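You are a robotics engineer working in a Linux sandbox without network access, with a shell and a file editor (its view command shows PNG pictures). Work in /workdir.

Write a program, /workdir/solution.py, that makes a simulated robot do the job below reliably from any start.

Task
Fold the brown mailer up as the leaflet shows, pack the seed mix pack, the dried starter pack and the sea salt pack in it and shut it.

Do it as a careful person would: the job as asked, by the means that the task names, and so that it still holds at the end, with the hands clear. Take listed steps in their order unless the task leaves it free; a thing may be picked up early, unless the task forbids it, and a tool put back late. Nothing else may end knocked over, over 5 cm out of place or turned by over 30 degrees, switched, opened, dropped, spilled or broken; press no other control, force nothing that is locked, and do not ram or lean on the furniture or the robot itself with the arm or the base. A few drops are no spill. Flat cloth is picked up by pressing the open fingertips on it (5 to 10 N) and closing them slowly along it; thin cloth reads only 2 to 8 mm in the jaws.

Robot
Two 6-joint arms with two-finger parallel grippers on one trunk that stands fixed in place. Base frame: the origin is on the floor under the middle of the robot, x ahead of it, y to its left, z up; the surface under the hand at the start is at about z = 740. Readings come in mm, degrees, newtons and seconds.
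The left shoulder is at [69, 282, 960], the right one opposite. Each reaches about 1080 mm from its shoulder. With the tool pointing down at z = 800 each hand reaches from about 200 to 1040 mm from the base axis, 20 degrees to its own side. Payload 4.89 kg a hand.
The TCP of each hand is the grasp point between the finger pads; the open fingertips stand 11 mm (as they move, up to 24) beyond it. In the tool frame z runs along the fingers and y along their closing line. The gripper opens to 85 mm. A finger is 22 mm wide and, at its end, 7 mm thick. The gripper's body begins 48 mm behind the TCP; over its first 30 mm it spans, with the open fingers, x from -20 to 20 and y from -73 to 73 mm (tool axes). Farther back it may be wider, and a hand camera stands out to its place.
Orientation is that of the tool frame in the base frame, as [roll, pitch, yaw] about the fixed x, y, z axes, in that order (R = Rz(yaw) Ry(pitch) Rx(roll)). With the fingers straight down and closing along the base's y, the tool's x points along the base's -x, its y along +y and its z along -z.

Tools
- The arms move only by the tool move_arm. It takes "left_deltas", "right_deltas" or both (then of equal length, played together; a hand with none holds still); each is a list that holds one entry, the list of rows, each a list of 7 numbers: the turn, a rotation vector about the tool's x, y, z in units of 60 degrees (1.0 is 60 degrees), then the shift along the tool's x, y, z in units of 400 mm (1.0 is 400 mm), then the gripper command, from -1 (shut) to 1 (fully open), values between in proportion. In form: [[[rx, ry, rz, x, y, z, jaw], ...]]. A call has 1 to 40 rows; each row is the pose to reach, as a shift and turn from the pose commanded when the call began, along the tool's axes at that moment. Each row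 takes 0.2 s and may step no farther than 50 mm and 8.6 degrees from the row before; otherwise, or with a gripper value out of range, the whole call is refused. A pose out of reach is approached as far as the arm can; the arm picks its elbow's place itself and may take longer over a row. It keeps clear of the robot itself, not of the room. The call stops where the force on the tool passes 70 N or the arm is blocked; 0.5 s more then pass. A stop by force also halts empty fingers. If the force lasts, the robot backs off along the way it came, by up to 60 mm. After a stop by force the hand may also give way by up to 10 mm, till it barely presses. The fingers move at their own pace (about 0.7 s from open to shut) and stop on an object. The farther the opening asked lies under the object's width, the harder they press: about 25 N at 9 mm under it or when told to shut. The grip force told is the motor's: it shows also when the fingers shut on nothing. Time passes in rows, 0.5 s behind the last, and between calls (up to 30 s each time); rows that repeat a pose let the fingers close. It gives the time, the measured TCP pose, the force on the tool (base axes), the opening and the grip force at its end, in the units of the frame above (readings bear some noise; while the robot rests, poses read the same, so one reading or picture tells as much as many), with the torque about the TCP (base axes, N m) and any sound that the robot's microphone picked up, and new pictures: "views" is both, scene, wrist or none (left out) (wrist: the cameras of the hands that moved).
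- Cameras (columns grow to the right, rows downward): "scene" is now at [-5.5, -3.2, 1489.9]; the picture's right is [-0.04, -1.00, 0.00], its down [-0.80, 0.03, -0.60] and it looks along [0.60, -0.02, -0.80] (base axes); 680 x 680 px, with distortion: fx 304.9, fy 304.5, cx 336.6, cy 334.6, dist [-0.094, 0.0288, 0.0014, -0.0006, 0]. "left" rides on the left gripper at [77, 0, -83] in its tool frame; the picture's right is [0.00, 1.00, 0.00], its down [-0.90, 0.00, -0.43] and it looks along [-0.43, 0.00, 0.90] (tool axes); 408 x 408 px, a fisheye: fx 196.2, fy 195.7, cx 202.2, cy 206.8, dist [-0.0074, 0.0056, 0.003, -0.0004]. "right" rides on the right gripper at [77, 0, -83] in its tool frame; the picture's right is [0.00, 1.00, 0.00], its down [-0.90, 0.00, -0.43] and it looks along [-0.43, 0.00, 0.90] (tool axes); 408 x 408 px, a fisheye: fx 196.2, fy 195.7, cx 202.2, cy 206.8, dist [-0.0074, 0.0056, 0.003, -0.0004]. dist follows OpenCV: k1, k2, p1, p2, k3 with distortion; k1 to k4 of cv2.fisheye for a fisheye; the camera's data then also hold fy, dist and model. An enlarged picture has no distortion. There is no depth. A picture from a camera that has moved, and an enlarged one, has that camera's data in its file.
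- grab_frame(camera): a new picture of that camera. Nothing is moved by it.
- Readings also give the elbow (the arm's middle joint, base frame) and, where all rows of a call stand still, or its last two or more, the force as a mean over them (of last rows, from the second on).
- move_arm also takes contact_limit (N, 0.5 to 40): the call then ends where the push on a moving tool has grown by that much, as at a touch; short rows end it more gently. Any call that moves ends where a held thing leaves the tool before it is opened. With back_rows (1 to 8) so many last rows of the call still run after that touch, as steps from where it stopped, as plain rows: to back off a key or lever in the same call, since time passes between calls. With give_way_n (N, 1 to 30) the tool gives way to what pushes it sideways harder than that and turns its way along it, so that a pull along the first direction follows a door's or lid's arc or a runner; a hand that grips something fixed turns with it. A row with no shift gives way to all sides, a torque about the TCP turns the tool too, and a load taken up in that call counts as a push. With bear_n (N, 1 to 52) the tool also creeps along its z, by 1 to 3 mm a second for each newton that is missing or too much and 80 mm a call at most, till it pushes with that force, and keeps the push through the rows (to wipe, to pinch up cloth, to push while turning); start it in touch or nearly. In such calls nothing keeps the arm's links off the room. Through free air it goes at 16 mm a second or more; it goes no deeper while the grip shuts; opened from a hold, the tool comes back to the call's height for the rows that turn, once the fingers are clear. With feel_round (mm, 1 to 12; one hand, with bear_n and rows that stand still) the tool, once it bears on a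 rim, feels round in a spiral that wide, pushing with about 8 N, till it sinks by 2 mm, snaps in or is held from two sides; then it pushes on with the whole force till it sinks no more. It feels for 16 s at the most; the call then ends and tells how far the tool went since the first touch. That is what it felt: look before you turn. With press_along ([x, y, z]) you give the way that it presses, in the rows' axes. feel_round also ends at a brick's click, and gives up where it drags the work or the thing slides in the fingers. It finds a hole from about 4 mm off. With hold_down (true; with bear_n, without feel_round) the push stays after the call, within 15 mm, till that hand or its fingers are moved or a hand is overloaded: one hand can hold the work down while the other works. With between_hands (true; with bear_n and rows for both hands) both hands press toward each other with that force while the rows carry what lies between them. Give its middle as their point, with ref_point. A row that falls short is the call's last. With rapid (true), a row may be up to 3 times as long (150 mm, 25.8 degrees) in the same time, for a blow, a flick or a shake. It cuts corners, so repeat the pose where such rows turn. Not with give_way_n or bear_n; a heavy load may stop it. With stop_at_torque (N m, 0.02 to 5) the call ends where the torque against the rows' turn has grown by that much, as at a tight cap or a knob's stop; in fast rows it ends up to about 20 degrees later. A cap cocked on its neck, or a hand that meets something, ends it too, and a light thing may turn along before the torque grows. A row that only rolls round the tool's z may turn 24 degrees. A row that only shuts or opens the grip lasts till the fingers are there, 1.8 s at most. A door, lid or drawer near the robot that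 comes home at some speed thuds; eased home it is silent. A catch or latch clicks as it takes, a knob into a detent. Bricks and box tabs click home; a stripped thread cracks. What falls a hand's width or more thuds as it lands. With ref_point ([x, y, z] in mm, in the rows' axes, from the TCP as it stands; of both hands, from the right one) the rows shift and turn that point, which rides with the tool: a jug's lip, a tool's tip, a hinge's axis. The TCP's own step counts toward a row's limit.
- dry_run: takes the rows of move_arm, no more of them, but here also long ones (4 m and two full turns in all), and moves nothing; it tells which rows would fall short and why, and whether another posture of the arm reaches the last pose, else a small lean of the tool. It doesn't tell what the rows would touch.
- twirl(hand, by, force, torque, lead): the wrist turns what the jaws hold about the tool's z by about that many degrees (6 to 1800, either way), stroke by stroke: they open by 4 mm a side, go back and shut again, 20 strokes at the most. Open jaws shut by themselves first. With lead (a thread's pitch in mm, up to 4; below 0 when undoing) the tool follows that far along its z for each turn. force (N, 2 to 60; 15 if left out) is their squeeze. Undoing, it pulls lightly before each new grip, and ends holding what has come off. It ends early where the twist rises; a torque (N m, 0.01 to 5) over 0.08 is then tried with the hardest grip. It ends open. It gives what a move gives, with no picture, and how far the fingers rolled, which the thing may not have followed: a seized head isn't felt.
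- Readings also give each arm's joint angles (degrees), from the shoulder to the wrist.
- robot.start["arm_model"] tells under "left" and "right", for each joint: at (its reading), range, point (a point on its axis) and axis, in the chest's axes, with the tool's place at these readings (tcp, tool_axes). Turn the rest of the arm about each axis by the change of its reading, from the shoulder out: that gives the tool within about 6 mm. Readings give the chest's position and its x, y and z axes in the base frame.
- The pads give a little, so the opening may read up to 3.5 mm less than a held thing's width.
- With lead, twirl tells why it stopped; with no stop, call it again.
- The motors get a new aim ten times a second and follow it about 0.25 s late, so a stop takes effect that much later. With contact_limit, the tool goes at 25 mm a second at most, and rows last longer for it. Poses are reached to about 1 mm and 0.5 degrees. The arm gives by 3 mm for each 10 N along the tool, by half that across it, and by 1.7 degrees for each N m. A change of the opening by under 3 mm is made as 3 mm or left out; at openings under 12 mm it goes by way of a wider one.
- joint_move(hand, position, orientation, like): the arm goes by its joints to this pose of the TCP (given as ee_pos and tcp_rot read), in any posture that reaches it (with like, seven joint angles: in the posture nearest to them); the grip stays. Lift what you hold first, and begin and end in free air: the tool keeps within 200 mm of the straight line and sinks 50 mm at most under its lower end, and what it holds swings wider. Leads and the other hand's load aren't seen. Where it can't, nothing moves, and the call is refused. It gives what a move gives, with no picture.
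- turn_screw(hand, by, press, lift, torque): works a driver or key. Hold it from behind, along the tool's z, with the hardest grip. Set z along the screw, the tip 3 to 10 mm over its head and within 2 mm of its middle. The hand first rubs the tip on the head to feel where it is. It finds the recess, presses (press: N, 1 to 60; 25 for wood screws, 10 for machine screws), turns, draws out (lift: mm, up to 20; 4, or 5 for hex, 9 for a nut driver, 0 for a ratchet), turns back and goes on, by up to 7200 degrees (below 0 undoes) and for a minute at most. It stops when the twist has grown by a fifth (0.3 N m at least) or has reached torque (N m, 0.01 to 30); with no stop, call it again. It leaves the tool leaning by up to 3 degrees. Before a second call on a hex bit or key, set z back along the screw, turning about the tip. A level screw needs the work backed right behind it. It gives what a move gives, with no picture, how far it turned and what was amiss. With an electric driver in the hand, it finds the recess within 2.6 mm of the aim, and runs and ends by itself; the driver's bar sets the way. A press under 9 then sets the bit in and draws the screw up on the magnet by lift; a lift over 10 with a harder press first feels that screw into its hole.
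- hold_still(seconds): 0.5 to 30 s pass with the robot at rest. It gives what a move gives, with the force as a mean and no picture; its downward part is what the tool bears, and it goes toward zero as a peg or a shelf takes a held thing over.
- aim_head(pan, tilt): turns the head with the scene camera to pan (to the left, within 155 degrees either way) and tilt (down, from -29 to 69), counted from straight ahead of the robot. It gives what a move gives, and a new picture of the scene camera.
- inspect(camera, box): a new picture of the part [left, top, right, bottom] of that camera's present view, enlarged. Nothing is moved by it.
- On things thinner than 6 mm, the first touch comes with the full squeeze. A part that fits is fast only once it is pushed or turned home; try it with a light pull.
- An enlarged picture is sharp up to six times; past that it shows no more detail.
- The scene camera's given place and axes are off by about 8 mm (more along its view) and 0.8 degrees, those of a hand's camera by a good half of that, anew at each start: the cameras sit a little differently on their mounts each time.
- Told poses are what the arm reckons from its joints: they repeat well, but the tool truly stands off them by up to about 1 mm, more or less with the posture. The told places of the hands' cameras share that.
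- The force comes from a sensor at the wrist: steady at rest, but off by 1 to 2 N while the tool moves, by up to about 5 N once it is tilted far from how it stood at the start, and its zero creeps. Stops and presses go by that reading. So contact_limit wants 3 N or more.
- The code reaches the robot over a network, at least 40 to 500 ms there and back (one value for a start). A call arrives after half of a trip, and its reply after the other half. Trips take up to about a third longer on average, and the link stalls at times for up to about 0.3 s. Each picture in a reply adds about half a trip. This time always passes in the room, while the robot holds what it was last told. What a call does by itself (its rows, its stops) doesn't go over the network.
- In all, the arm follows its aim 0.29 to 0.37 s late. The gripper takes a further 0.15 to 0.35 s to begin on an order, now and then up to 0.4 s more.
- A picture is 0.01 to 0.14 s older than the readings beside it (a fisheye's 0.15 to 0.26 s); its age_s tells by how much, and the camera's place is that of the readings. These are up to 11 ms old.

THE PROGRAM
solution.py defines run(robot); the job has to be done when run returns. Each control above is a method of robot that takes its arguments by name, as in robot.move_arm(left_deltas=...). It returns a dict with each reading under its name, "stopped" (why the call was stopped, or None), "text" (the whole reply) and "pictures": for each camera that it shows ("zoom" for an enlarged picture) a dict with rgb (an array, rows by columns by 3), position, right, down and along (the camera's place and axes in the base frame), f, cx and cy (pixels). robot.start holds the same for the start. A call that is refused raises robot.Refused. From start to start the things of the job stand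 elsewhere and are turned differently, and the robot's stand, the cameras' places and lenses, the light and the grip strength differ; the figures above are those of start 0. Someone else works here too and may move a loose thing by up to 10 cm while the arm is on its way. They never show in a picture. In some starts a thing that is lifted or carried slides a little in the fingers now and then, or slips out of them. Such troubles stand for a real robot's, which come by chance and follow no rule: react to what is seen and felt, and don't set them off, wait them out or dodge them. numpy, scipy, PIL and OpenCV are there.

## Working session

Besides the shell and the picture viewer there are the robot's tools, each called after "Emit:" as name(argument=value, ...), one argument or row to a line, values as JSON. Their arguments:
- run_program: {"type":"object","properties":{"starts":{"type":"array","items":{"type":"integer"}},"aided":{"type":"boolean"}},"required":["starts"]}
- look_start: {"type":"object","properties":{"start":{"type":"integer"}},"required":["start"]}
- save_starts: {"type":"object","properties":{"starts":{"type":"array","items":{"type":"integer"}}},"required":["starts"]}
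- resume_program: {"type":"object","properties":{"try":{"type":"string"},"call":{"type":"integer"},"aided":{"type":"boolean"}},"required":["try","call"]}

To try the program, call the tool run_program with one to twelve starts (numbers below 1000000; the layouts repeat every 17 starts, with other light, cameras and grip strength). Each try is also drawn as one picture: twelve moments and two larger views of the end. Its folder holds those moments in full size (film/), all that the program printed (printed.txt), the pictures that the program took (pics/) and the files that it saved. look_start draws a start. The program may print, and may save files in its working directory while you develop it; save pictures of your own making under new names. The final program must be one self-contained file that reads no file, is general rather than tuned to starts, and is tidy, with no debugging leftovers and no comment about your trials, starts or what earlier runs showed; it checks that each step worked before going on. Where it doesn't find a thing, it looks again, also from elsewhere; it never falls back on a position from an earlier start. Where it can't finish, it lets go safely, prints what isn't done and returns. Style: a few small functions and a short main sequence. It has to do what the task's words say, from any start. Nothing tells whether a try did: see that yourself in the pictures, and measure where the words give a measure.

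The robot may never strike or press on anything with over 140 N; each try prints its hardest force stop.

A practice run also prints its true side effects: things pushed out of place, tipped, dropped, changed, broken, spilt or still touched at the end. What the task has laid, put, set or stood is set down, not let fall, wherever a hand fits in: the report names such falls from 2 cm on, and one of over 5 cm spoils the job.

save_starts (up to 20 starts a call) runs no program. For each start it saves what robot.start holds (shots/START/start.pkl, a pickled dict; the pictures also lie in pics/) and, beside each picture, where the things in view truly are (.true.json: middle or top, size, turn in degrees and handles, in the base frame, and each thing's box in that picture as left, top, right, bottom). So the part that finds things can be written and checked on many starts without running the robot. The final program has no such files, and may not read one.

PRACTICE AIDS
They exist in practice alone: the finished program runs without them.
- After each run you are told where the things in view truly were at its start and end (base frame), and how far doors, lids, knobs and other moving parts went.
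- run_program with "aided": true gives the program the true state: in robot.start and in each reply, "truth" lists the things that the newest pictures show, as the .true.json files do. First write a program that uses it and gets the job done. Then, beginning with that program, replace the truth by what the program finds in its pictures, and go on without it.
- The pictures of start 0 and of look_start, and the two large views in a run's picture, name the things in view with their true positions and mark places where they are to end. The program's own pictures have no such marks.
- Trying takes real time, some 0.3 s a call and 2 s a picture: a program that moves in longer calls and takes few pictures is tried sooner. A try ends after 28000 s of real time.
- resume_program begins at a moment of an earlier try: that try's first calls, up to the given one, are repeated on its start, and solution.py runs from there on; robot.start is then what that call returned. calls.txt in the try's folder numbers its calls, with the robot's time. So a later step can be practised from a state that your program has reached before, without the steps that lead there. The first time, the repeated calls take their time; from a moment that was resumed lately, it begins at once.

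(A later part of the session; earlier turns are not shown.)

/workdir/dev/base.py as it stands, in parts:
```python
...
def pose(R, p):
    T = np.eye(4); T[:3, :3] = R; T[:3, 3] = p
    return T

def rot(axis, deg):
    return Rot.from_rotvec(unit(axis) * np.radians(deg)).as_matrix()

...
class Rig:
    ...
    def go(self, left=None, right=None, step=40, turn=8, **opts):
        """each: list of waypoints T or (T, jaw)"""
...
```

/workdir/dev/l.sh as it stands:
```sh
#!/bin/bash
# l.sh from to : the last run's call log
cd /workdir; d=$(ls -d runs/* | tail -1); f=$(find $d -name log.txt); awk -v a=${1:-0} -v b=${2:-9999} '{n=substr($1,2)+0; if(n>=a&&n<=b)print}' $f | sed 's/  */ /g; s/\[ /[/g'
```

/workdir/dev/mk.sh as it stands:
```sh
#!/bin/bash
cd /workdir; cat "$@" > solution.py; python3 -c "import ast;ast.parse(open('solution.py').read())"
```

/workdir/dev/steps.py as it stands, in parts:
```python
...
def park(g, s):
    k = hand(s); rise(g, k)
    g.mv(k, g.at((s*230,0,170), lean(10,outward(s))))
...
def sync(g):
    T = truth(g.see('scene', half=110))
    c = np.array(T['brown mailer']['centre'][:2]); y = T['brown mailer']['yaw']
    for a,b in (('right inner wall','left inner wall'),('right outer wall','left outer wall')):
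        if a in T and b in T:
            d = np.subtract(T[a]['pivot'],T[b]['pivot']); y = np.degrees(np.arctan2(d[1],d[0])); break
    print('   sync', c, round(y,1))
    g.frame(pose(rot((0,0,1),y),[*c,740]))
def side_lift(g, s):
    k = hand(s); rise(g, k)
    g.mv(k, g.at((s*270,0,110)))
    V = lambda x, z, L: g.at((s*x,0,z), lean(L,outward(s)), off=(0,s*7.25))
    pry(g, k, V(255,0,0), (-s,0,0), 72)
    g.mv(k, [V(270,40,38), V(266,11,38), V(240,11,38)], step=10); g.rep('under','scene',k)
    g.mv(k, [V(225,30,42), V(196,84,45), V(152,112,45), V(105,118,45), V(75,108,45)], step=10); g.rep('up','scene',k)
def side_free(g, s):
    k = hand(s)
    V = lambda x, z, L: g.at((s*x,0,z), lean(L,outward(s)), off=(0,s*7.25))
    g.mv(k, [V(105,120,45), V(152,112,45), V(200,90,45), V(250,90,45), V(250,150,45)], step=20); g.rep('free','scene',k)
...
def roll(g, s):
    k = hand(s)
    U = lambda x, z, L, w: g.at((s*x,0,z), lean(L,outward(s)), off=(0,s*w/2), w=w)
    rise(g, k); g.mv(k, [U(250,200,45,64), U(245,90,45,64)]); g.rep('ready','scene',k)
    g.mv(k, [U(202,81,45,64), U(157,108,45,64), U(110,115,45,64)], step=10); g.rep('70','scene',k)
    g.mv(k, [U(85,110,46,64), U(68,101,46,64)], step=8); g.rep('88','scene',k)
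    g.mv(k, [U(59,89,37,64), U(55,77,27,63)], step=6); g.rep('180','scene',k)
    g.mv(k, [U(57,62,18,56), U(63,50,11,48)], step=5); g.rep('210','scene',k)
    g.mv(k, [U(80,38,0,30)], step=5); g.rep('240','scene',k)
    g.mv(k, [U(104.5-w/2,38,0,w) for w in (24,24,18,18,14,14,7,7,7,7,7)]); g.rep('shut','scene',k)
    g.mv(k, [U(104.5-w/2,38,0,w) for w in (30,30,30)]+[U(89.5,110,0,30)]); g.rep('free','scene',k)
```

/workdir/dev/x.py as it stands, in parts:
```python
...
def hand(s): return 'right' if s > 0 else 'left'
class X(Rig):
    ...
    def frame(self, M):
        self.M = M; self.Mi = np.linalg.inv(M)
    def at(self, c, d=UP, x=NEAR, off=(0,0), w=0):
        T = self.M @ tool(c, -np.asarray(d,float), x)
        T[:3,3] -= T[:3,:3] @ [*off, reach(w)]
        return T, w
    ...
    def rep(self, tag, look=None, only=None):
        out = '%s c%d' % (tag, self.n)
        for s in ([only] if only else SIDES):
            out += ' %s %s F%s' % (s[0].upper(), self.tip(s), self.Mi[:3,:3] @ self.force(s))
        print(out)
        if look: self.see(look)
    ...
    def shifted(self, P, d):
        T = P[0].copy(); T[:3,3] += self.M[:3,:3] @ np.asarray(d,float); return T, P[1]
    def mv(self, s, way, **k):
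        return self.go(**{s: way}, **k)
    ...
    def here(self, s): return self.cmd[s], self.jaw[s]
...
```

Emit:
resume_program(
  try="028_start12",
  call=153,
  aided=true,
)

```text
start 12: the program ran to its end; ended at 294 s after 19 calls; force stops 0; side effects: none; picture: runs/029_start12/film.png
truly, at the start (base frame, mm): brown mailer middle [484.0, -55.0, 741.0], turned -88.0 degrees; seed mix pack middle [812.0, 157.0, 748.0], turned 155.0 degrees; brown mailer inside top [488.0, -55.0, 743.0], turned -88.0 degrees; dried starter pack middle [470.0, 280.0, 748.0], turned 48.0 degrees; sea salt pack middle [562.0, -411.0, 748.0], turned 30.0 degrees; brown mailer right back ear middle [587.0, -186.0, 741.0], turned to 0.0 degrees (shut 90.0, open 0.0); brown mailer right inner wall middle [492.0, -276.0, 741.0], turned to 0.0 degrees (shut 90.0, open 0.0); brown mailer right wall top middle [490.0, -238.0, 741.0], turned to 0.0 degrees (shut 90.0, open 0.0); brown mailer right lid wing middle [686.0, -172.0, 741.0], turned to 0.0 degrees (shut 90.0, open 0.0); brown mailer right outer wall middle [489.0, -199.0, 741.0], turned to 0.0 degrees (shut 90.0, open 0.0); brown mailer left inner wall middle [477.0, 166.0, 741.0], turned to 0.0 degrees (shut 90.0, open 0.0); brown mailer left back ear middle [578.0, 82.0, 741.0], turned to 0.0 degrees (shut 90.0, open 0.0); brown mailer left wall top middle [479.0, 128.0, 741.0], turned to 0.0 degrees (shut 90.0, open 0.0); brown mailer left outer wall middle [480.0, 89.0, 741.0], turned to 0.0 degrees (shut 90.0, open 0.0); brown mailer left lid wing middle [678.0, 75.0, 741.0], turned to 0.0 degrees (shut 90.0, open 0.0); brown mailer right front ear middle [391.0, -192.0, 741.0], turned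 to 0.0 degrees (shut 90.0, open 0.0)
truly, at the end (base frame, mm): brown mailer middle [491.0, -55.0, 741.0], turned -88.0 degrees; seed mix pack middle [812.0, 157.0, 748.0], turned 155.0 degrees; brown mailer inside top [495.0, -55.0, 743.0], turned -88.0 degrees; dried starter pack middle [470.0, 280.0, 748.0], turned 48.0 degrees; sea salt pack middle [562.0, -411.0, 748.0], turned 30.0 degrees; brown mailer right lid wing middle [570.0, -176.0, 875.0], turned to 0.0 degrees (shut 90.0, open 0.0); brown mailer left lid wing middle [562.0, 71.0, 875.0], turned to -0.5 degrees (shut 90.0, open 0.0); brown mailer right wall top middle [495.0, -160.0, 813.0], turned to 79.5 degrees (shut 90.0, open 0.0); brown mailer left inner wall middle [484.0, 166.0, 742.0], turned to -0.0 degrees (shut 90.0, open 0.0); brown mailer left wall top middle [485.0, 128.0, 742.0], turned to -0.0 degrees (shut 90.0, open 0.0); brown mailer right outer wall middle [495.0, -163.0, 777.0], turned to 89.7 degrees (shut 90.0, open 0.0); brown mailer right inner wall middle [495.0, -156.0, 779.0], turned to 99.8 degrees (shut 90.0, open 0.0); brown mailer right back ear middle [533.0, -159.0, 778.0], turned to 89.6 degrees (shut 90.0, open 0.0); brown mailer right front ear middle [458.0, -161.0, 777.0], turned to 89.6 degrees (shut 90.0, open 0.0); brown mailer left front ear middle [451.0, 48.0, 777.0], turned to 92.1 degrees (shut 90.0, open 0.0); brown mailer left back ear middle [525.0, 51.0, 778.0], turned to 91.1 degrees (shut 90.0, open 0.0)
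truly, parts that move: brown mailer right back ear turns from 90 (shut) to 0 (open) degrees: 0 at the start, 0 to 90 on the way, 89.6 at the end; brown mailer right inner wall turns from 90 (shut) to 0 (open) degrees: 0 at the start, 0 to 121.3 on the way, 99.8 at the end; brown mailer right wall top turns from 90 (shut) to 0 (open) degrees: 0 at the start, 0 to 79.5 on the way, 79.5 at the end; brown mailer right lid wing turns from 90 (shut) to 0 (open) degrees: 0 at the start, 0 to 0 on the way, 0 at the end; brown mailer right outer wall turns from 90 (shut) to 0 (open) degrees: 0 at the start, 0 to 90.4 on the way, 89.7 at the end; brown mailer left inner wall turns from 90 (shut) to 0 (open) degrees: 0 at the start, 0 to 0 on the way, -0 at the end; brown mailer left back ear turns from 90 (shut) to 0 (open) degrees: 0 at the start, 0 to 95.6 on the way, 91.1 at the end; brown mailer left wall top turns from 90 (shut) to 0 (open) degrees: 0 at the start, 0 to 0 on the way, -0 at the end
12 9.2 12.4
 c1 R [104.7   0.2  12.7] F[-2.2 -1.3 11.1]
     box [491.0, -54.0, 741.0] -88.0 0 | FW=82 LBE=95 LFE=92 LLW=-0 LOW=0 LWT=-0 RBE=90 RFE=90 RIW=120 ROW=90 RWT=60
20 9.2 12.9
 c3 R [104.7   0.9   8.1] F[-1.6  0.1 15.5]
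     box [491.0, -54.0, 741.0] -88.0 0 | FW=82 LBE=95 LFE=92 LLW=-0 LOW=0 LWT=-0 RBE=90 RFE=90 RIW=119 ROW=90 RWT=61
30 9.2 12.5
 c5 R [104.5   1.    4.3] F[-0.8 -2.8 28.9]
     box [491.0, -54.0, 741.0] -88.0 0 | FW=83 LBE=94 LFE=92 LLW=-0 LOW=0 LWT=-0 RBE=90 RFE=90 RIW=117 ROW=90 RWT=63
40 9.2 13.0
 c7 R [104.6   1.1   3.6] F[-0.2 -5.4 39.4]
     box [491.0, -55.0, 742.0] -88.0 0 | FW=83 LBE=93 LFE=92 LLW=-0 LOW=0 LWT=-0 RBE=90 RFE=90 RIW=112 ROW=90 RWT=68
open c9 R [103.9   0.8   3. ] F[-2.5 -5.3 35.9]
     box [491.0, -55.0, 741.0] -88.0 0 | FW=84 LBE=92 LFE=92 LLW=-0 LOW=0 LWT=-0 RBE=90 RFE=90 RIW=100 ROW=90 RWT=79
   !! c11 heard: click, click
up c11 R [106.2   1.2 146.6] F[0.3 0.3 0.1]
     box [491.0, -55.0, 741.0] -88.0 0 | BW=86 LBE=91 LFE=92 LLW=-0 LOW=0 LWT=-0 L=-1 RIW=100 RLW=0 ROW=90 RWT=80
     box [491.0, -55.0, 741.0] -88.0 0 | LBE=91 LFE=92 LIW=-0 LLW=-0 LWT=-0 RBE=90 RFE=90 RIW=100 RLW=0 ROW=90 RWT=80
   sync [491. -55.] -88.0
```

```bash
cd /workdir
python3 - <<'E'
s=open('dev/steps.py').read()
a=s.index("    g.mv(k, [U(202,81,45,64), U(157")
s=s[:a]+'''    g.mv(k, [U(202,81,45,64), U(157,108,45,64), U(110,115,45,64), U(85,110,46,64), U(68,101,46,64), U(59,89,37,64), U(55,77,27,63), U(57,62,18,56), U(63,50,11,48)], step=9); g.rep('210','scene',k)
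    O = lambda z, w, x=110: g.at((s*x,0,z), off=(0,-s*w/2), w=w)
    g.mv(k, [O(z,w) for z, w in ((42,44),(35,38),(28,32),(21,26),(16,20),(12,14),(10,8)) for _ in range(4)]); g.rep('shut','scene',k)
    g.mv(k, [g.here(k)]*12, bear_n=40, hold_down=True); g.rep('pressed','scene',k)
    g.mv(k, [(g.cmd[k], 20)]*6); g.rep('open','scene',k); print(g.last['text'][-400:], list(g.last))
    g.mv(k, g.shifted(g.here(k),(0,0,25))); g.rep('up','scene',k)
def clamp(g, s):
    k = hand(s)
    g.mv(k, [g.at((s*104.5,0,22), w=20)]+[g.at((s*104.5,0,22), w=0)]*5)
'''
open('dev/steps.py','w').write(s)
E
cat > dev/e.py <<'E'
def run(robot):
    g = X(robot); g.frame(pose(rot((0,0,1),-88),[491,-55,740])); g.scene = robot.grab_frame(camera='scene')['pictures']['scene']
    g.jaw = dict(left=0, right=0)
    g.mv('right', g.at((104.5,0,160), w=24)); g.mv('right', g.at((104.5,0,22), w=24)); clamp(g, 1)
    side_lift(g, -1); side_free(g, -1); roll(g, -1)
    g.mv('right', [(g.cmd['right'],24)]*4)
    park(g, 1); park(g, -1); sync(g)
E
dev/mk.sh dev/base.py dev/x.py dev/steps.py dev/e.py; tail -1 runs/029_start12/calls.txt
```

```text
172 294.2 s inspect
```

Emit:
resume_program(
  try="029_start12",
  call=172,
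  aided=true,
)

```text
start 12: the program crashed; ended at 356 s after 37 calls; force stops 0; side effects: kit box left side is still touched; kit box left inner is still touched; picture: runs/030_start12/film.png
truly, at the start (base frame, mm): brown mailer middle [484.0, -55.0, 741.0], turned -88.0 degrees; seed mix pack middle [812.0, 157.0, 748.0], turned 155.0 degrees; brown mailer inside top [488.0, -55.0, 743.0], turned -88.0 degrees; dried starter pack middle [470.0, 280.0, 748.0], turned 48.0 degrees; sea salt pack middle [562.0, -411.0, 748.0], turned 30.0 degrees; brown mailer right back ear middle [587.0, -186.0, 741.0], turned to 0.0 degrees (shut 90.0, open 0.0); brown mailer right inner wall middle [492.0, -276.0, 741.0], turned to 0.0 degrees (shut 90.0, open 0.0); brown mailer right wall top middle [490.0, -238.0, 741.0], turned to 0.0 degrees (shut 90.0, open 0.0); brown mailer right lid wing middle [686.0, -172.0, 741.0], turned to 0.0 degrees (shut 90.0, open 0.0); brown mailer right outer wall middle [489.0, -199.0, 741.0], turned to 0.0 degrees (shut 90.0, open 0.0); brown mailer left inner wall middle [477.0, 166.0, 741.0], turned to 0.0 degrees (shut 90.0, open 0.0); brown mailer left back ear middle [578.0, 82.0, 741.0], turned to 0.0 degrees (shut 90.0, open 0.0); brown mailer left wall top middle [479.0, 128.0, 741.0], turned to 0.0 degrees (shut 90.0, open 0.0); brown mailer left outer wall middle [480.0, 89.0, 741.0], turned to 0.0 degrees (shut 90.0, open 0.0); brown mailer left lid wing middle [678.0, 75.0, 741.0], turned to 0.0 degrees (shut 90.0, open 0.0); brown mailer right front ear middle [391.0, -192.0, 741.0], turned to 0.0 degrees (shut 90.0, open 0.0)
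truly, at the end (base frame, mm): brown mailer middle [487.0, 73.0, 892.0], turned -88.0 degrees; seed mix pack middle [812.0, 157.0, 748.0], turned 155.0 degrees; brown mailer inside top [491.0, 74.0, 894.0], turned -88.0 degrees; dried starter pack middle [470.0, 280.0, 748.0], turned 48.0 degrees; sea salt pack middle [562.0, -411.0, 748.0], turned 30.0 degrees; brown mailer left outer wall middle [483.0, 182.0, 928.0], turned to 89.3 degrees (shut 90.0, open 0.0); brown mailer left inner wall middle [484.0, 170.0, 930.0], turned to 94.3 degrees (shut 90.0, open 0.0); brown mailer left wall top middle [483.0, 179.0, 964.0], turned to 76.6 degrees (shut 90.0, open 0.0); brown mailer left front ear middle [447.0, 177.0, 928.0], turned to 89.5 degrees (shut 90.0, open 0.0); brown mailer left back ear middle [521.0, 180.0, 928.0], turned to 89.5 degrees (shut 90.0, open 0.0); brown mailer left lid wing middle [557.0, 200.0, 1025.0], turned to -0.5 degrees (shut 90.0, open 0.0); brown mailer front wall middle [422.0, 71.0, 928.0], turned to 87.5 degrees (shut 90.0, open 0.0); brown mailer back wall middle [554.0, 76.0, 927.0], turned to 86.2 degrees (shut 90.0, open 0.0); brown mailer lid middle [562.0, 77.0, 1025.0], turned to -0.9 degrees (shut 90.0, open 0.0); brown mailer right inner wall middle [492.0, -28.0, 930.0], turned to 101.3 degrees (shut 90.0, open 0.0); brown mailer right wall top middle [492.0, -32.0, 964.0], turned to 78.0 degrees (shut 90.0, open 0.0)
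truly, parts that move: brown mailer right back ear turns from 90 (shut) to 0 (open) degrees: 0 at the start, 0 to 90 on the way, 89.6 at the end; brown mailer right inner wall turns from 90 (shut) to 0 (open) degrees: 0 at the start, 0 to 121 on the way, 101.3 at the end; brown mailer right wall top turns from 90 (shut) to 0 (open) degrees: 0 at the start, 0 to 79.5 on the way, 78 at the end; brown mailer right lid wing turns from 90 (shut) to 0 (open) degrees: 0 at the start, 0 to 0 on the way, 0 at the end; brown mailer right outer wall turns from 90 (shut) to 0 (open) degrees: 0 at the start, 0 to 90.4 on the way, 89.7 at the end; brown mailer left inner wall turns from 90 (shut) to 0 (open) degrees: 0 at the start, 0 to 99.8 on the way, 94.3 at the end; brown mailer left back ear turns from 90 (shut) to 0 (open) degrees: 0 at the start, 0 to 94.8 on the way, 89.5 at the end; brown mailer left wall top turns from 90 (shut) to 0 (open) degrees: 0 at the start, 0 to 93.7 on the way, 76.6 at the end
.0
under c12 L [-245.3   -0.2    6. ] F[ 1.3  1.1 -0.5]
     box [491.0, -55.0, 742.0] -88.0 0 | BW=86 FW=87 LIW=16 LOW=2 LWT=7 RBE=90 RFE=90 RIW=101 RLW=0 ROW=90 RWT=79
up c14 L [-80.5  -0.1 103.1] F[-1.2  0.7  0. ]
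     box [491.0, -55.0, 742.0] -88.0 0 | LBE=91 LFE=92 LIW=30 LLW=-0 LOW=90 LWT=18 RBE=90 RFE=90 RIW=101 ROW=90 RWT=79
free c16 L [-255.4   -1.   144.7] F[ 1.7  1.3 -0.9]
     box [491.0, -55.0, 742.0] -88.0 0 | BW=86 FW=87 LIW=16 LWT=7 L=-1 RBE=90 RFE=90 RIW=101 RLW=0 ROW=90 RWT=79
ready c19 L [-267.3   -0.8   67.6] F[ 2.2  2.  -0.6]
     box [491.0, -54.0, 742.0] -88.0 0 | BW=86 FW=87 LIW=16 LOW=43 LWT=7 RBE=90 RFE=90 RIW=101 RLW=0 ROW=90 RWT=79
210 c21 L [-86.2  -0.2  46.4] F[ 0.4 -0.1  1.9]
     box [491.0, -54.0, 742.0] -88.0 0 | LBE=91 LFE=92 LIW=36 LLW=-0 LOW=90 LWT=84 RBE=90 RFE=90 RIW=101 ROW=90 RWT=79
shut c23 L [-99.6   0.4  20.9] F[14.1 -4.1 24.6]
     box [491.0, -53.0, 742.0] -88.0 0 | FW=88 LBE=90 LFE=90 LIW=70 LOW=89 LWT=94 RBE=90 RFE=90 RIW=101 ROW=90 RWT=79
pressed c25 L [-102.9    1.6    3.8] F[ 4.9 -0.1 18.1]
     box [491.0, -53.0, 742.0] -88.0 0 | LBE=90 LFE=90 LIW=99 LOW=89 LWT=74 RBE=90 RFE=90 RIW=101 RLW=0 ROW=90 RWT=79
open c27 L [-103.3    1.2    3.7] F[ 2.5 -1.4 29. ]
     box [491.0, -53.0, 742.0] -88.0 0 | LBE=90 LFE=90 LIW=100 LOW=89 LWT=74 RBE=90 RFE=90 RIW=101 RLW=0 ROW=90 RWT=79
e: [0.24, 4.81, 0.56]
right_ft_torque: [0.05, 0.0, -0.05]
right_width: 9.6
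right_finger_force: 23.7
right_joint angles: [15.6, 23.1, 0.0, 122.4, 145.3, 89.7, 13.5]
right_elbow: [219.0, -367.9, 1350.9]
left joints allow a turn about the tool's z of: [200.0, -140.0]
chest position: [-0.4, -0.1, 960.1]
chest axes: [[1.0, 0.0, 0.0005], [0.0, 1.0, 0.0], [-0.0005, 0.0, 1.0]]
head pan, tilt: [-1.1, 54.3] ['stopped', 'text', 'clock', 'left_ee_pos', 'left_tcp_rot', 'left_force', 'left_mean force', 'left_ft_torque', 'left_width', 'left_finger_force', 'left_joint angles', 'left_elbow', 'right_ee_pos', 'right_tcp_rot', 'right_force', 'right_mean force', 'right_ft_torque', 'right_width', 'right_finger_force', 'right_joint angles', 'right_elbow', "left joints allow a turn about the tool's z of", 'chest position', 'chest axes', 'head pan, tilt', 'truth', 'pictures']
up c29 L [-104.8   -0.5   15. ] F[ 3.3  0.7 -3.3]
     box [490.0, -52.0, 747.0] -88.0 3 | LBE=90 LFE=90 LIW=100 LOW=89 LWT=73 RBE=90 RFE=90 RIW=101 RLW=0 ROW=90 RWT=79
     box [487.0, 74.0, 892.0] -88.0 0 | BW=86 FW=88 LBE=90 LFE=90 LIW=94 LLW=-0 LOW=89 LWT=77 L=-1 RIW=101 RWT=78
moved
```

```bash
cd /workdir && dev/l.sh 20 31 | cut -c1-190; tail -22 runs/030_start12/calls.txt | tr '\n' ';'
```

```text
c21 t333.8 l n30 goal [-86.6 -0. 45.4] at [-86.2 -0.2 46.4] w48 F[0.4 -0.1 1.9] Q[-0.04, 0.07, -0.03] rot0.1 
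c23 t340.5 l n29 goal [-106. 0. 10.] at [-99.6 0.4 20.9] w24 F[14.1 -4.1 24.6] Q[-0.06, -0.29, -0.15] rot1.6 
c25 t344.3 l n12 bear=40,hold=True goal [-106. 0. 10.] at [-102.9 1.6 3.8] w18 F[4.9 -0.1 18.1] Q[0.7, 0.04, 0.06] rot0.8 
c27 t346.4 l n6 goal [-102.9 1.6 3.8] at [-103.3 1.2 3.7] w20 F[2.5 -1.4 29. ] Q[-0.13, 0.03, 0.03] rot0.3 
c29 t347.4 l n1 goal [-102.9 1.6 28.8] at [-104.8 -0.5 15. ] w20 F[3.3 0.7 -3.3] Q[0.02, -0.04, 0.01] rot0.6 
c31 t349.4 r n4 goal [104.5 -0. 22.1] at [104. -1. 22.4] w24 F[0.3 -0. 0.1] Q[-0.02, 0.05, -0.01] rot0.5 
188 320.9 s inspect;189 324.5 s move_arm;190 324.5 s inspect;191 325.5 s move_arm;192 327.0 s move_arm;193 327.1 s inspect;194 333.8 s move_arm;195 333.9 s inspect;196 340.5 s move_arm;197 340.5 s inspect;198 344.3 s move_arm;199 344.4 s inspect;200 346.4 s move_arm;201 346.4 s inspect;202 347.4 s move_arm;203 347.4 s inspect;204 349.4 s move_arm;205 350.9 s move_arm;206 352.4 s move_arm;207 353.9 s move_arm;208 356.1 s move_arm;209 356.1 s inspect;
```

```bash
cd /workdir && python3 - <<'E'
s=open('dev/steps.py').read()
a=s.index("    O = lambda z, w, x=110: g.at((s*x,0,z), off=(0,-s*w/2), w=w)")
s=s[:a]+'''    lock(g, s)
def lock(g, s):
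    k = hand(s)
    O = lambda z, w, x=110: g.at((s*x,0,z), off=(0,-s*w/2), w=w)
    def rep(t): print(t, g.last[k+'_width'], g.last[k+'_finger_force'], end=' '); g.rep('','scene',k)
    g.mv(k, [O(z,w) for z, w in ((42,44),(35,38),(28,32),(22,28)) for _ in range(3)]); rep('down')
    g.mv(k, [O(z,w) for z, w in ((22,22),(22,16),(22,10)) for _ in range(3)]+[(O(22,9)[0],0)]*3); rep('close')
    for z in (12,20,10,18):
        if g.last[k+'_width'] < 11: break
        g.mv(k, [(O(z,9)[0],0)]*3); rep('wiggle')
    g.mv(k, [O(10,12)]*5); rep('loose')
    g.mv(k, [O(z,12) for z in (6,3,0,-3,-3,-3)]); rep('press')
    g.mv(k, [O(-3,24)]*4); rep('open')
    g.mv(k, O(22,24)); rep('up')
def clamp(g, s):
    k = hand(s)
    g.mv(k, [g.at((s*104.5,0,22), w=20)]+[g.at((s*104.5,0,22), w=0)]*5)
'''
open('dev/steps.py','w').write(s)
E
cat > dev/e.py <<'E'
def run(robot):
    g = X(robot); g.frame(pose(rot((0,0,1),-88),[491,-54,740])); g.scene = robot.grab_frame(camera='scene')['pictures']['scene']
    g.jaw = dict(left=48, right=0)
    lock(g, -1)
    g.mv('right', [(g.cmd['right'],24)]*4)
    park(g, 1); park(g, -1); sync(g)
E
dev/mk.sh dev/base.py dev/x.py dev/steps.py dev/e.py
```

```text
(no output)
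```

Emit:
resume_program(
  try="030_start12",
  call=195,
  aided=true,
)

```text
start 12: the program ran to its end; ended at 357 s after 20 calls; force stops 0; side effects: none; picture: runs/031_start12/film.png
truly, at the start (base frame, mm): brown mailer middle [484.0, -55.0, 741.0], turned -88.0 degrees; seed mix pack middle [812.0, 157.0, 748.0], turned 155.0 degrees; brown mailer inside top [488.0, -55.0, 743.0], turned -88.0 degrees; dried starter pack middle [470.0, 280.0, 748.0], turned 48.0 degrees; sea salt pack middle [562.0, -411.0, 748.0], turned 30.0 degrees; brown mailer right back ear middle [587.0, -186.0, 741.0], turned to 0.0 degrees (shut 90.0, open 0.0); brown mailer right inner wall middle [492.0, -276.0, 741.0], turned to 0.0 degrees (shut 90.0, open 0.0); brown mailer right wall top middle [490.0, -238.0, 741.0], turned to 0.0 degrees (shut 90.0, open 0.0); brown mailer right lid wing middle [686.0, -172.0, 741.0], turned to 0.0 degrees (shut 90.0, open 0.0); brown mailer right outer wall middle [489.0, -199.0, 741.0], turned to 0.0 degrees (shut 90.0, open 0.0); brown mailer left inner wall middle [477.0, 166.0, 741.0], turned to 0.0 degrees (shut 90.0, open 0.0); brown mailer left back ear middle [578.0, 82.0, 741.0], turned to 0.0 degrees (shut 90.0, open 0.0); brown mailer left wall top middle [479.0, 128.0, 741.0], turned to 0.0 degrees (shut 90.0, open 0.0); brown mailer left outer wall middle [480.0, 89.0, 741.0], turned to 0.0 degrees (shut 90.0, open 0.0); brown mailer left lid wing middle [678.0, 75.0, 741.0], turned to 0.0 degrees (shut 90.0, open 0.0); brown mailer right front ear middle [391.0, -192.0, 741.0], turned to 0.0 degrees (shut 90.0, open 0.0)
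truly, at the end (base frame, mm): brown mailer middle [491.0, -55.0, 741.0], turned -88.0 degrees; seed mix pack middle [812.0, 157.0, 748.0], turned 155.0 degrees; brown mailer inside top [495.0, -55.0, 743.0], turned -88.0 degrees; dried starter pack middle [470.0, 280.0, 748.0], turned 48.0 degrees; sea salt pack middle [562.0, -411.0, 748.0], turned 30.0 degrees; brown mailer right lid wing middle [563.0, -176.0, 875.0], turned to 0.0 degrees (shut 90.0, open 0.0); brown mailer left lid wing middle [554.0, 71.0, 875.0], turned to -0.5 degrees (shut 90.0, open 0.0); brown mailer right wall top middle [495.0, -160.0, 813.0], turned to 78.0 degrees (shut 90.0, open 0.0); brown mailer left wall top middle [487.0, 50.0, 813.0], turned to 87.3 degrees (shut 90.0, open 0.0); brown mailer right outer wall middle [495.0, -163.0, 777.0], turned to 89.7 degrees (shut 90.0, open 0.0); brown mailer left outer wall middle [487.0, 54.0, 777.0], turned to 89.6 degrees (shut 90.0, open 0.0); brown mailer right inner wall middle [495.0, -156.0, 779.0], turned to 101.2 degrees (shut 90.0, open 0.0); brown mailer left inner wall middle [487.0, 46.0, 778.0], turned to 92.1 degrees (shut 90.0, open 0.0); brown mailer right front ear middle [459.0, -161.0, 776.0], turned to 89.6 degrees (shut 90.0, open 0.0); brown mailer right back ear middle [531.0, -159.0, 776.0], turned to 89.6 degrees (shut 90.0, open 0.0); brown mailer left back ear middle [523.0, 52.0, 776.0], turned to 89.6 degrees (shut 90.0, open 0.0)
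truly, parts that move: brown mailer right back ear turns from 90 (shut) to 0 (open) degrees: 0 at the start, 0 to 89.8 on the way, 89.6 at the end; brown mailer right inner wall turns from 90 (shut) to 0 (open) degrees: 0 at the start, 0 to 101.2 on the way, 101.2 at the end; brown mailer right wall top turns from 90 (shut) to 0 (open) degrees: 0 at the start, 0 to 79.5 on the way, 78 at the end; brown mailer right lid wing turns from 90 (shut) to 0 (open) degrees: 0 at the start, 0 to 0 on the way, 0 at the end; brown mailer right outer wall turns from 90 (shut) to 0 (open) degrees: 0 at the start, 0 to 90.2 on the way, 89.7 at the end; brown mailer left inner wall turns from 90 (shut) to 0 (open) degrees: 0 at the start, 0 to 108.8 on the way, 92.1 at the end; brown mailer left back ear turns from 90 (shut) to 0 (open) degrees: 0 at the start, 0 to 91.1 on the way, 89.6 at the end; brown mailer left wall top turns from 90 (shut) to 0 (open) degrees: 0 at the start, 0 to 98.2 on the way, 87.3 at the end
down 27.4 2.1  c2 L [-95.9   0.5  22.7] F[-0.1 -0.9  2.9]
     box [491.0, -55.0, 742.0] -88.0 0 | BW=86 LBE=90 LFE=90 LIW=62 LOW=89 LWT=98 RBE=90 RFE=90 RIW=101 ROW=90 RWT=79
close 9.2 17.2  c4 L [-105.4    0.2   23.7] F[ 0.2 -0.6  5.2]
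     box [491.0, -54.0, 742.0] -88.0 0 | LBE=90 LFE=90 LIW=109 LLW=-0 LOW=90 LWT=71 RBE=90 RFE=90 RIW=101 ROW=90 RWT=79
loose 12.6 0.0  c6 L [-103.9   -0.3    9.9] F[ 0.7 -0.3 -0.1]
     box [491.0, -54.0, 742.0] -88.0 0 | LBE=90 LFE=90 LIW=101 LOW=90 LWT=79 RBE=90 RFE=90 RIW=101 RLW=0 ROW=90 RWT=79
   !! c8 heard: click, click
press 12.9 1.1  c8 L [-103.3   -0.4    3.5] F[-0.8 -2.7 16.2]
     box [491.0, -54.0, 741.0] -88.0 0 | LBE=90 LFE=90 LIW=96 LOW=90 LWT=84 RBE=90 RFE=90 RIW=101 RLW=0 ROW=90 RWT=79
open 24.4 0.1  c10 L [-99.2   0.3   3. ] F[-9.4 -3.8 15.9]
     box [491.0, -56.0, 741.0] -88.0 0 | LBE=90 LFE=90 LIW=92 LOW=90 LWT=87 RBE=90 RFE=90 RIW=101 RLW=0 ROW=90 RWT=79
up 24.1 0.1  c12 L [-98.   -0.5  21.6] F[ 0.4  0.5 -1. ]
     box [491.0, -54.0, 742.0] -88.0 0 | LBE=90 LFE=90 LIW=92 LOW=90 LWT=87 RBE=90 RFE=90 RIW=101 RLW=0 ROW=90 RWT=79
     box [491.0, -55.0, 741.0] -88.0 0 | LBE=90 LIW=92 LLW=-0 LOW=90 LWT=87 RBE=90 RFE=90 RIW=101 RLW=0 ROW=90 RWT=78
   sync [491. -55.] -87.8
```

```bash
cd /workdir && ls . dev runs | head -100
```

```text
.:
dev
geo.py
pics
runs
shots
solution.py
start0

dev:
base.py
e.py
e1.py
e2.py
e3.py
e4.py
e5.py
kin.py
l.sh
mk.sh
o2.py
ortho.py
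p.sh
sheet.py
steps.py
steps_old1.py
v.sh
x.py

runs:
002_start0
003_start0
004_start0
005_start4
006_start4
007_start4
008_start12
009_start12
010_start12
011_start12
012_start12
013_start12
014_start12
015_start12
016_start12
017_start12
018_start12
019_start12
020_start12
021_start12
022_start12
023_start12
024_start12
025_start12
026_start12
027_start12
028_start12
029_start12
030_start12
031_start12
```

```bash
cd /workdir && cat dev/base.py dev/x.py
```

```text
import numpy as np, cv2
from scipy.spatial.transform import Rotation as Rot, Slerp
np.set_printoptions(precision=1, suppress=True, linewidth=200)
SIDES = ('left', 'right')

def unit(v):
    v = np.asarray(v, float)
    return v / np.linalg.norm(v)

def pose(R, p):
    T = np.eye(4); T[:3, :3] = R; T[:3, 3] = p
    return T

def rot(axis, deg):
    return Rot.from_rotvec(unit(axis) * np.radians(deg)).as_matrix()

def tool(p, z=(0, 0, -1), x=(-1, 0, 0)):
    z = unit(z); x = unit(np.asarray(x, float) - z * np.dot(x, z))
    return pose(np.column_stack([x, np.cross(z, x), z]), p)

def blend(A, B, s):
    w = Rot.from_matrix(A[:3, :3].T @ B[:3, :3]).as_rotvec()
    return pose(A[:3, :3] @ Rot.from_rotvec(w * s).as_matrix(), A[:3, 3] + s * (B[:3, 3] - A[:3, 3]))

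def gap(A, B):
    return np.linalg.norm(A[:3, 3] - B[:3, 3]), np.degrees(Rot.from_matrix(A[:3, :3].T @ B[:3, :3]).magnitude())

class Rig:
    def __init__(self, robot):
        self.robot = robot
        self.last = robot.start
        self.cmd = {s: self.measured(s) for s in SIDES}
        self.jaw = {s: self.last[s + '_width'] for s in SIDES}
        self.n = 0; self.carrying = False
    def measured(self, s):
        return pose(Rot.from_euler('xyz', self.last[s + '_tcp_rot'], degrees=True).as_matrix(), self.last[s + '_ee_pos'])
    def force(self, s):
        return np.array(self.last[s + '_force'])
    def play(self, rows, **opts):
        n = max(len(r) for r in rows.values())
        for i in range(0, n, 40):
            args = {}; ends = {}
            for s, r in rows.items():
                r = (r + [r[-1]] * (n - len(r)))[i:i + 40]
                inv = np.linalg.inv(self.cmd[s])
                args[s + '_deltas'] = [[[*map(float, Rot.from_matrix((inv @ T)[:3, :3]).as_rotvec() / np.radians(60)), *map(float, (inv @ T)[:3, 3] / 400), float(np.clip(j / 42.5 - 1, -1, 1))] for T, j in r]]
                ends[s] = r[-1]
            self.last = self.robot.move_arm(**args, **opts)
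            self.n += 1
            for l in self.last['text'].split('\n'):
                if any(k in l for k in ('sound','click','reach','short','heard','thud','crack')): print('   !! c%d' % self.n, l[:200])
            for s in rows:
                self.cmd[s], self.jaw[s] = ends[s]
                if self.last['stopped'] or 'bear_n' in opts or 'give_way_n' in opts:
                    self.cmd[s] = self.measured(s)
                elif np.linalg.norm(self.force(s)) < 3 and gap(self.cmd[s], self.measured(s))[0] > 2.5:
                    self.cmd[s] = self.measured(s)
            if 'held thing left' in (self.last['stopped'] or '') and not self.carrying:
                k = i + int(self.last['stopped'].split('row ')[1].split()[0]) - 1
                return self.go(**{s: r[min(k, len(r) - 1):] for s, r in rows.items()}, **opts)
            if 'out of reach' in self.last['text']: raise SystemExit('reach')
            if self.last['stopped']:
                if 'as was asked' not in self.last['stopped']: print('   stop:', self.last['stopped'][:200])
                break
        return self.last
    def go(self, left=None, right=None, step=40, turn=8, **opts):
        """each: list of waypoints T or (T, jaw)"""
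        ways = {s: w if isinstance(w, list) else [w] for s, w in zip(SIDES, (left, right)) if w is not None}
        m = max(len(w) for w in ways.values())
        rows = {s: [] for s in ways}
        at = {s: (self.cmd[s], self.jaw[s]) for s in ways}
        for k in range(m):
            to = {}
            for s, w in ways.items():
                g = w[min(k, len(w) - 1)]
                to[s] = g if isinstance(g, tuple) else (g, at[s][1])
            n = 1
            for s in ways:
                d, a = gap(at[s][0], to[s][0])
                n = max(n, int(np.ceil(d / step)), int(np.ceil(a / turn)))
            for s in ways:
                rows[s] += [(blend(at[s][0], to[s][0], (i + 1) / n), to[s][1]) for i in range(n)]
            at = to
        return self.play(rows, **opts)

def truth(r):
    return {t['name'].replace('brown mailer ', ''): t for t in r.get('truth', [])}

def mailer_frame(r):
    t = truth(r)['brown mailer']
    return pose(rot((0, 0, 1), t['yaw']), [*t['centre'][:2], 740.0])

def angles(r):
    T = truth(r)
    m = T.get('brown mailer', {})
    return 'box %s %s %s | ' % (m.get('centre'), m.get('yaw'), m.get('tilt')) + ' '.join('%s=%.0f' % (''.join(w[0] for w in n.split()).upper(), t['now']) for n, t in sorted(T.items()) if 'now' in t)

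def project(cam, P):
    P = np.asarray(P, float)
    Q = (P.reshape(-1, 3) - cam['position']) @ np.array([cam['right'], cam['down'], cam['along']]).T
    fy = cam.get('fy', cam['f'])
    x, y = Q[:, 0] / Q[:, 2], Q[:, 1] / Q[:, 2]
    d = cam.get('dist')
    if cam.get('model') == 'fisheye':
        r = np.hypot(Q[:, 0], Q[:, 1]) + 1e-9
        th = np.arctan2(r, Q[:, 2])
        k = th * (1 + d[0] * th**2 + d[1] * th**4 + d[2] * th**6 + d[3] * th**8) / r
        x, y = Q[:, 0] * k, Q[:, 1] * k
    elif d is not None:
        r2 = x * x + y * y
        k = 1 + d[0] * r2 + d[1] * r2**2 + d[4] * r2**3
        x, y = x * k + 2 * d[2] * x * y + d[3] * (r2 + 2 * x * x), y * k + d[2] * (r2 + 2 * y * y) + 2 * d[3] * x * y
    return np.stack([cam['f'] * x + cam['cx'], fy * y + cam['cy']], -1).reshape(*P.shape[:-1], 2)

def zoom_at(robot, camera, cam, P, half):
    u, v = project(cam, P)
    n = cam['rgb'].shape[0]
    u = np.clip(u, half, n - half); v = np.clip(v, half, n - half)
    return robot.inspect(camera=camera, box=[int(u - half), int(v - half), int(u + half), int(v + half)])
UP = np.array([0., 0., 1.]); NEAR = (0, -1, 0)
def sc(a): return np.sin(np.radians(a)), np.cos(np.radians(a))
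def lean(a, psi):
    s,c = sc(a); sp,cp = sc(psi)
    return np.array([s*cp, s*sp, c])
def reach(w): return np.sqrt(57.15**2 - (w/2-5.3)**2) - 33.2
def hand(s): return 'right' if s > 0 else 'left'
class X(Rig):
    strict = True
    def frame(self, M):
        self.M = M; self.Mi = np.linalg.inv(M)
    def at(self, c, d=UP, x=NEAR, off=(0,0), w=0):
        T = self.M @ tool(c, -np.asarray(d,float), x)
        T[:3,3] -= T[:3,:3] @ [*off, reach(w)]
        return T, w
    def tip(self, s):
        return (self.Mi @ self.measured(s) @ [0,0,reach(self.last[s+'_width']),1])[:3]
    def rep(self, tag, look=None, only=None):
        out = '%s c%d' % (tag, self.n)
        for s in ([only] if only else SIDES):
            out += ' %s %s F%s' % (s[0].upper(), self.tip(s), self.Mi[:3,:3] @ self.force(s))
        print(out)
        if look: self.see(look)
    def see(self, cam='scene', p=(0,20,60), half=75):
        self.n += 1
        if cam == 'scene':
            r = zoom_at(self.robot, 'scene', self.scene, (self.M @ [*p,1])[:3], half)
        else:
            r = self.robot.grab_frame(camera=cam)
        print('    ', angles(r))
        m = truth(r).get('brown mailer')
        if m and self.strict and np.linalg.norm(m['centre'][:2]-self.M[:2,3]) > 8: raise SystemExit('moved')
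        return r
    def still(self, t=0.5):
        self.last = self.robot.hold_still(seconds=t); self.n += 1
    def way(self, s, d):
        return [float(v) for v in self.cmd[s][:3,:3].T @ self.M[:3,:3] @ unit(d)]
    def shifted(self, P, d):
        T = P[0].copy(); T[:3,3] += self.M[:3,:3] @ np.asarray(d,float); return T, P[1]
    def mv(self, s, way, **k):
        return self.go(**{s: way}, **k)
    def play(self, rows, **o):
        r = Rig.play(self, rows, **o)
        with open('log.txt','a') as f:
            for s in rows:
                T = rows[s][-1][0]; goal = (self.Mi @ T @ [0,0,reach(rows[s][-1][1]),1])[:3]
                f.write('c%d t%.1f %s n%d %s goal %s at %s w%.0f F%s Q%s rot%.1f %s\n' % (self.n, r['clock'], s[0], len(rows[s]), ','.join('%s=%s' % (k[:4], v) for k,v in o.items() if k!='press_along'), goal, self.tip(s), r[s+'_width'], self.Mi[:3,:3] @ self.force(s), np.round(self.Mi[:3,:3] @ r[s+'_ft_torque'],2).tolist(), gap(T, self.measured(s))[1], (r['stopped'] or '')[:40]))
        return r
    def here(self, s): return self.cmd[s], self.jaw[s]
def pin(g, s, P, n=25):
    """P: pose with the tips at the table"""
    g.mv(s, g.shifted(P, (0,0,9)))
    g.mv(s, g.shifted(P, (0,0,-3)), contact_limit=3, step=3)
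    g.mv(s, [g.here(s)]*4, bear_n=n, hold_down=True, press_along=g.way(s,(0,0,-1)))
def find_edge(g, s, P, inward, table=True):
    """P: pose with the finger's face at the nominal edge, tip on the table"""
    inward = unit(inward)
    g.mv(s, g.shifted(P,-7*inward+[0,0,6 if table else 0]))
    if table: g.mv(s, g.shifted(P,-7*inward+[0,0,-4]), contact_limit=3, step=2)
    f0 = g.force(s)
    for k in np.arange(-2, 8, 1.4):
        g.mv(s, [g.shifted(P,k*inward+[0,0,g.cmd[s][2,3]-P[0][2,3]])]*3, step=2, **(dict(bear_n=1.5) if table else {}))
        f = -(g.force(s)-f0) @ g.M[:3,:3] @ inward
        if f > 3: break
    d = g.Mi[:3,:3] @ (g.measured(s)[:3,3]-P[0][:3,3])
    print('   edge', round(k,1), round(f,1), d)
    return d
def pry(g, s, P, inward, length, top=60, table=True, leave=True):
    inward = unit(inward)
    for attempt in range(3):
        d = find_edge(g, s, P, inward, table)
        arc = lambda e, o=2: g.shifted(P, d + (length-(length-o)*sc(e)[1])*inward + (length-o)*sc(e)[0]*UP)
        g.mv(s, [arc(0,1.4)]*2+[arc(e) for e in (5,14,25,37,49,60) if e <= top])
        f = -g.force(s) @ g.M[:3,:3] @ (inward*sc(top)[1]-UP*sc(top)[0])
        print('   pry', round(f,1))
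        if f > 2 and not leave: return d
        g.mv(s, g.shifted(g.here(s), -(length*(1-sc(top)[1])+14)*inward))
        if f > 2: return d
```

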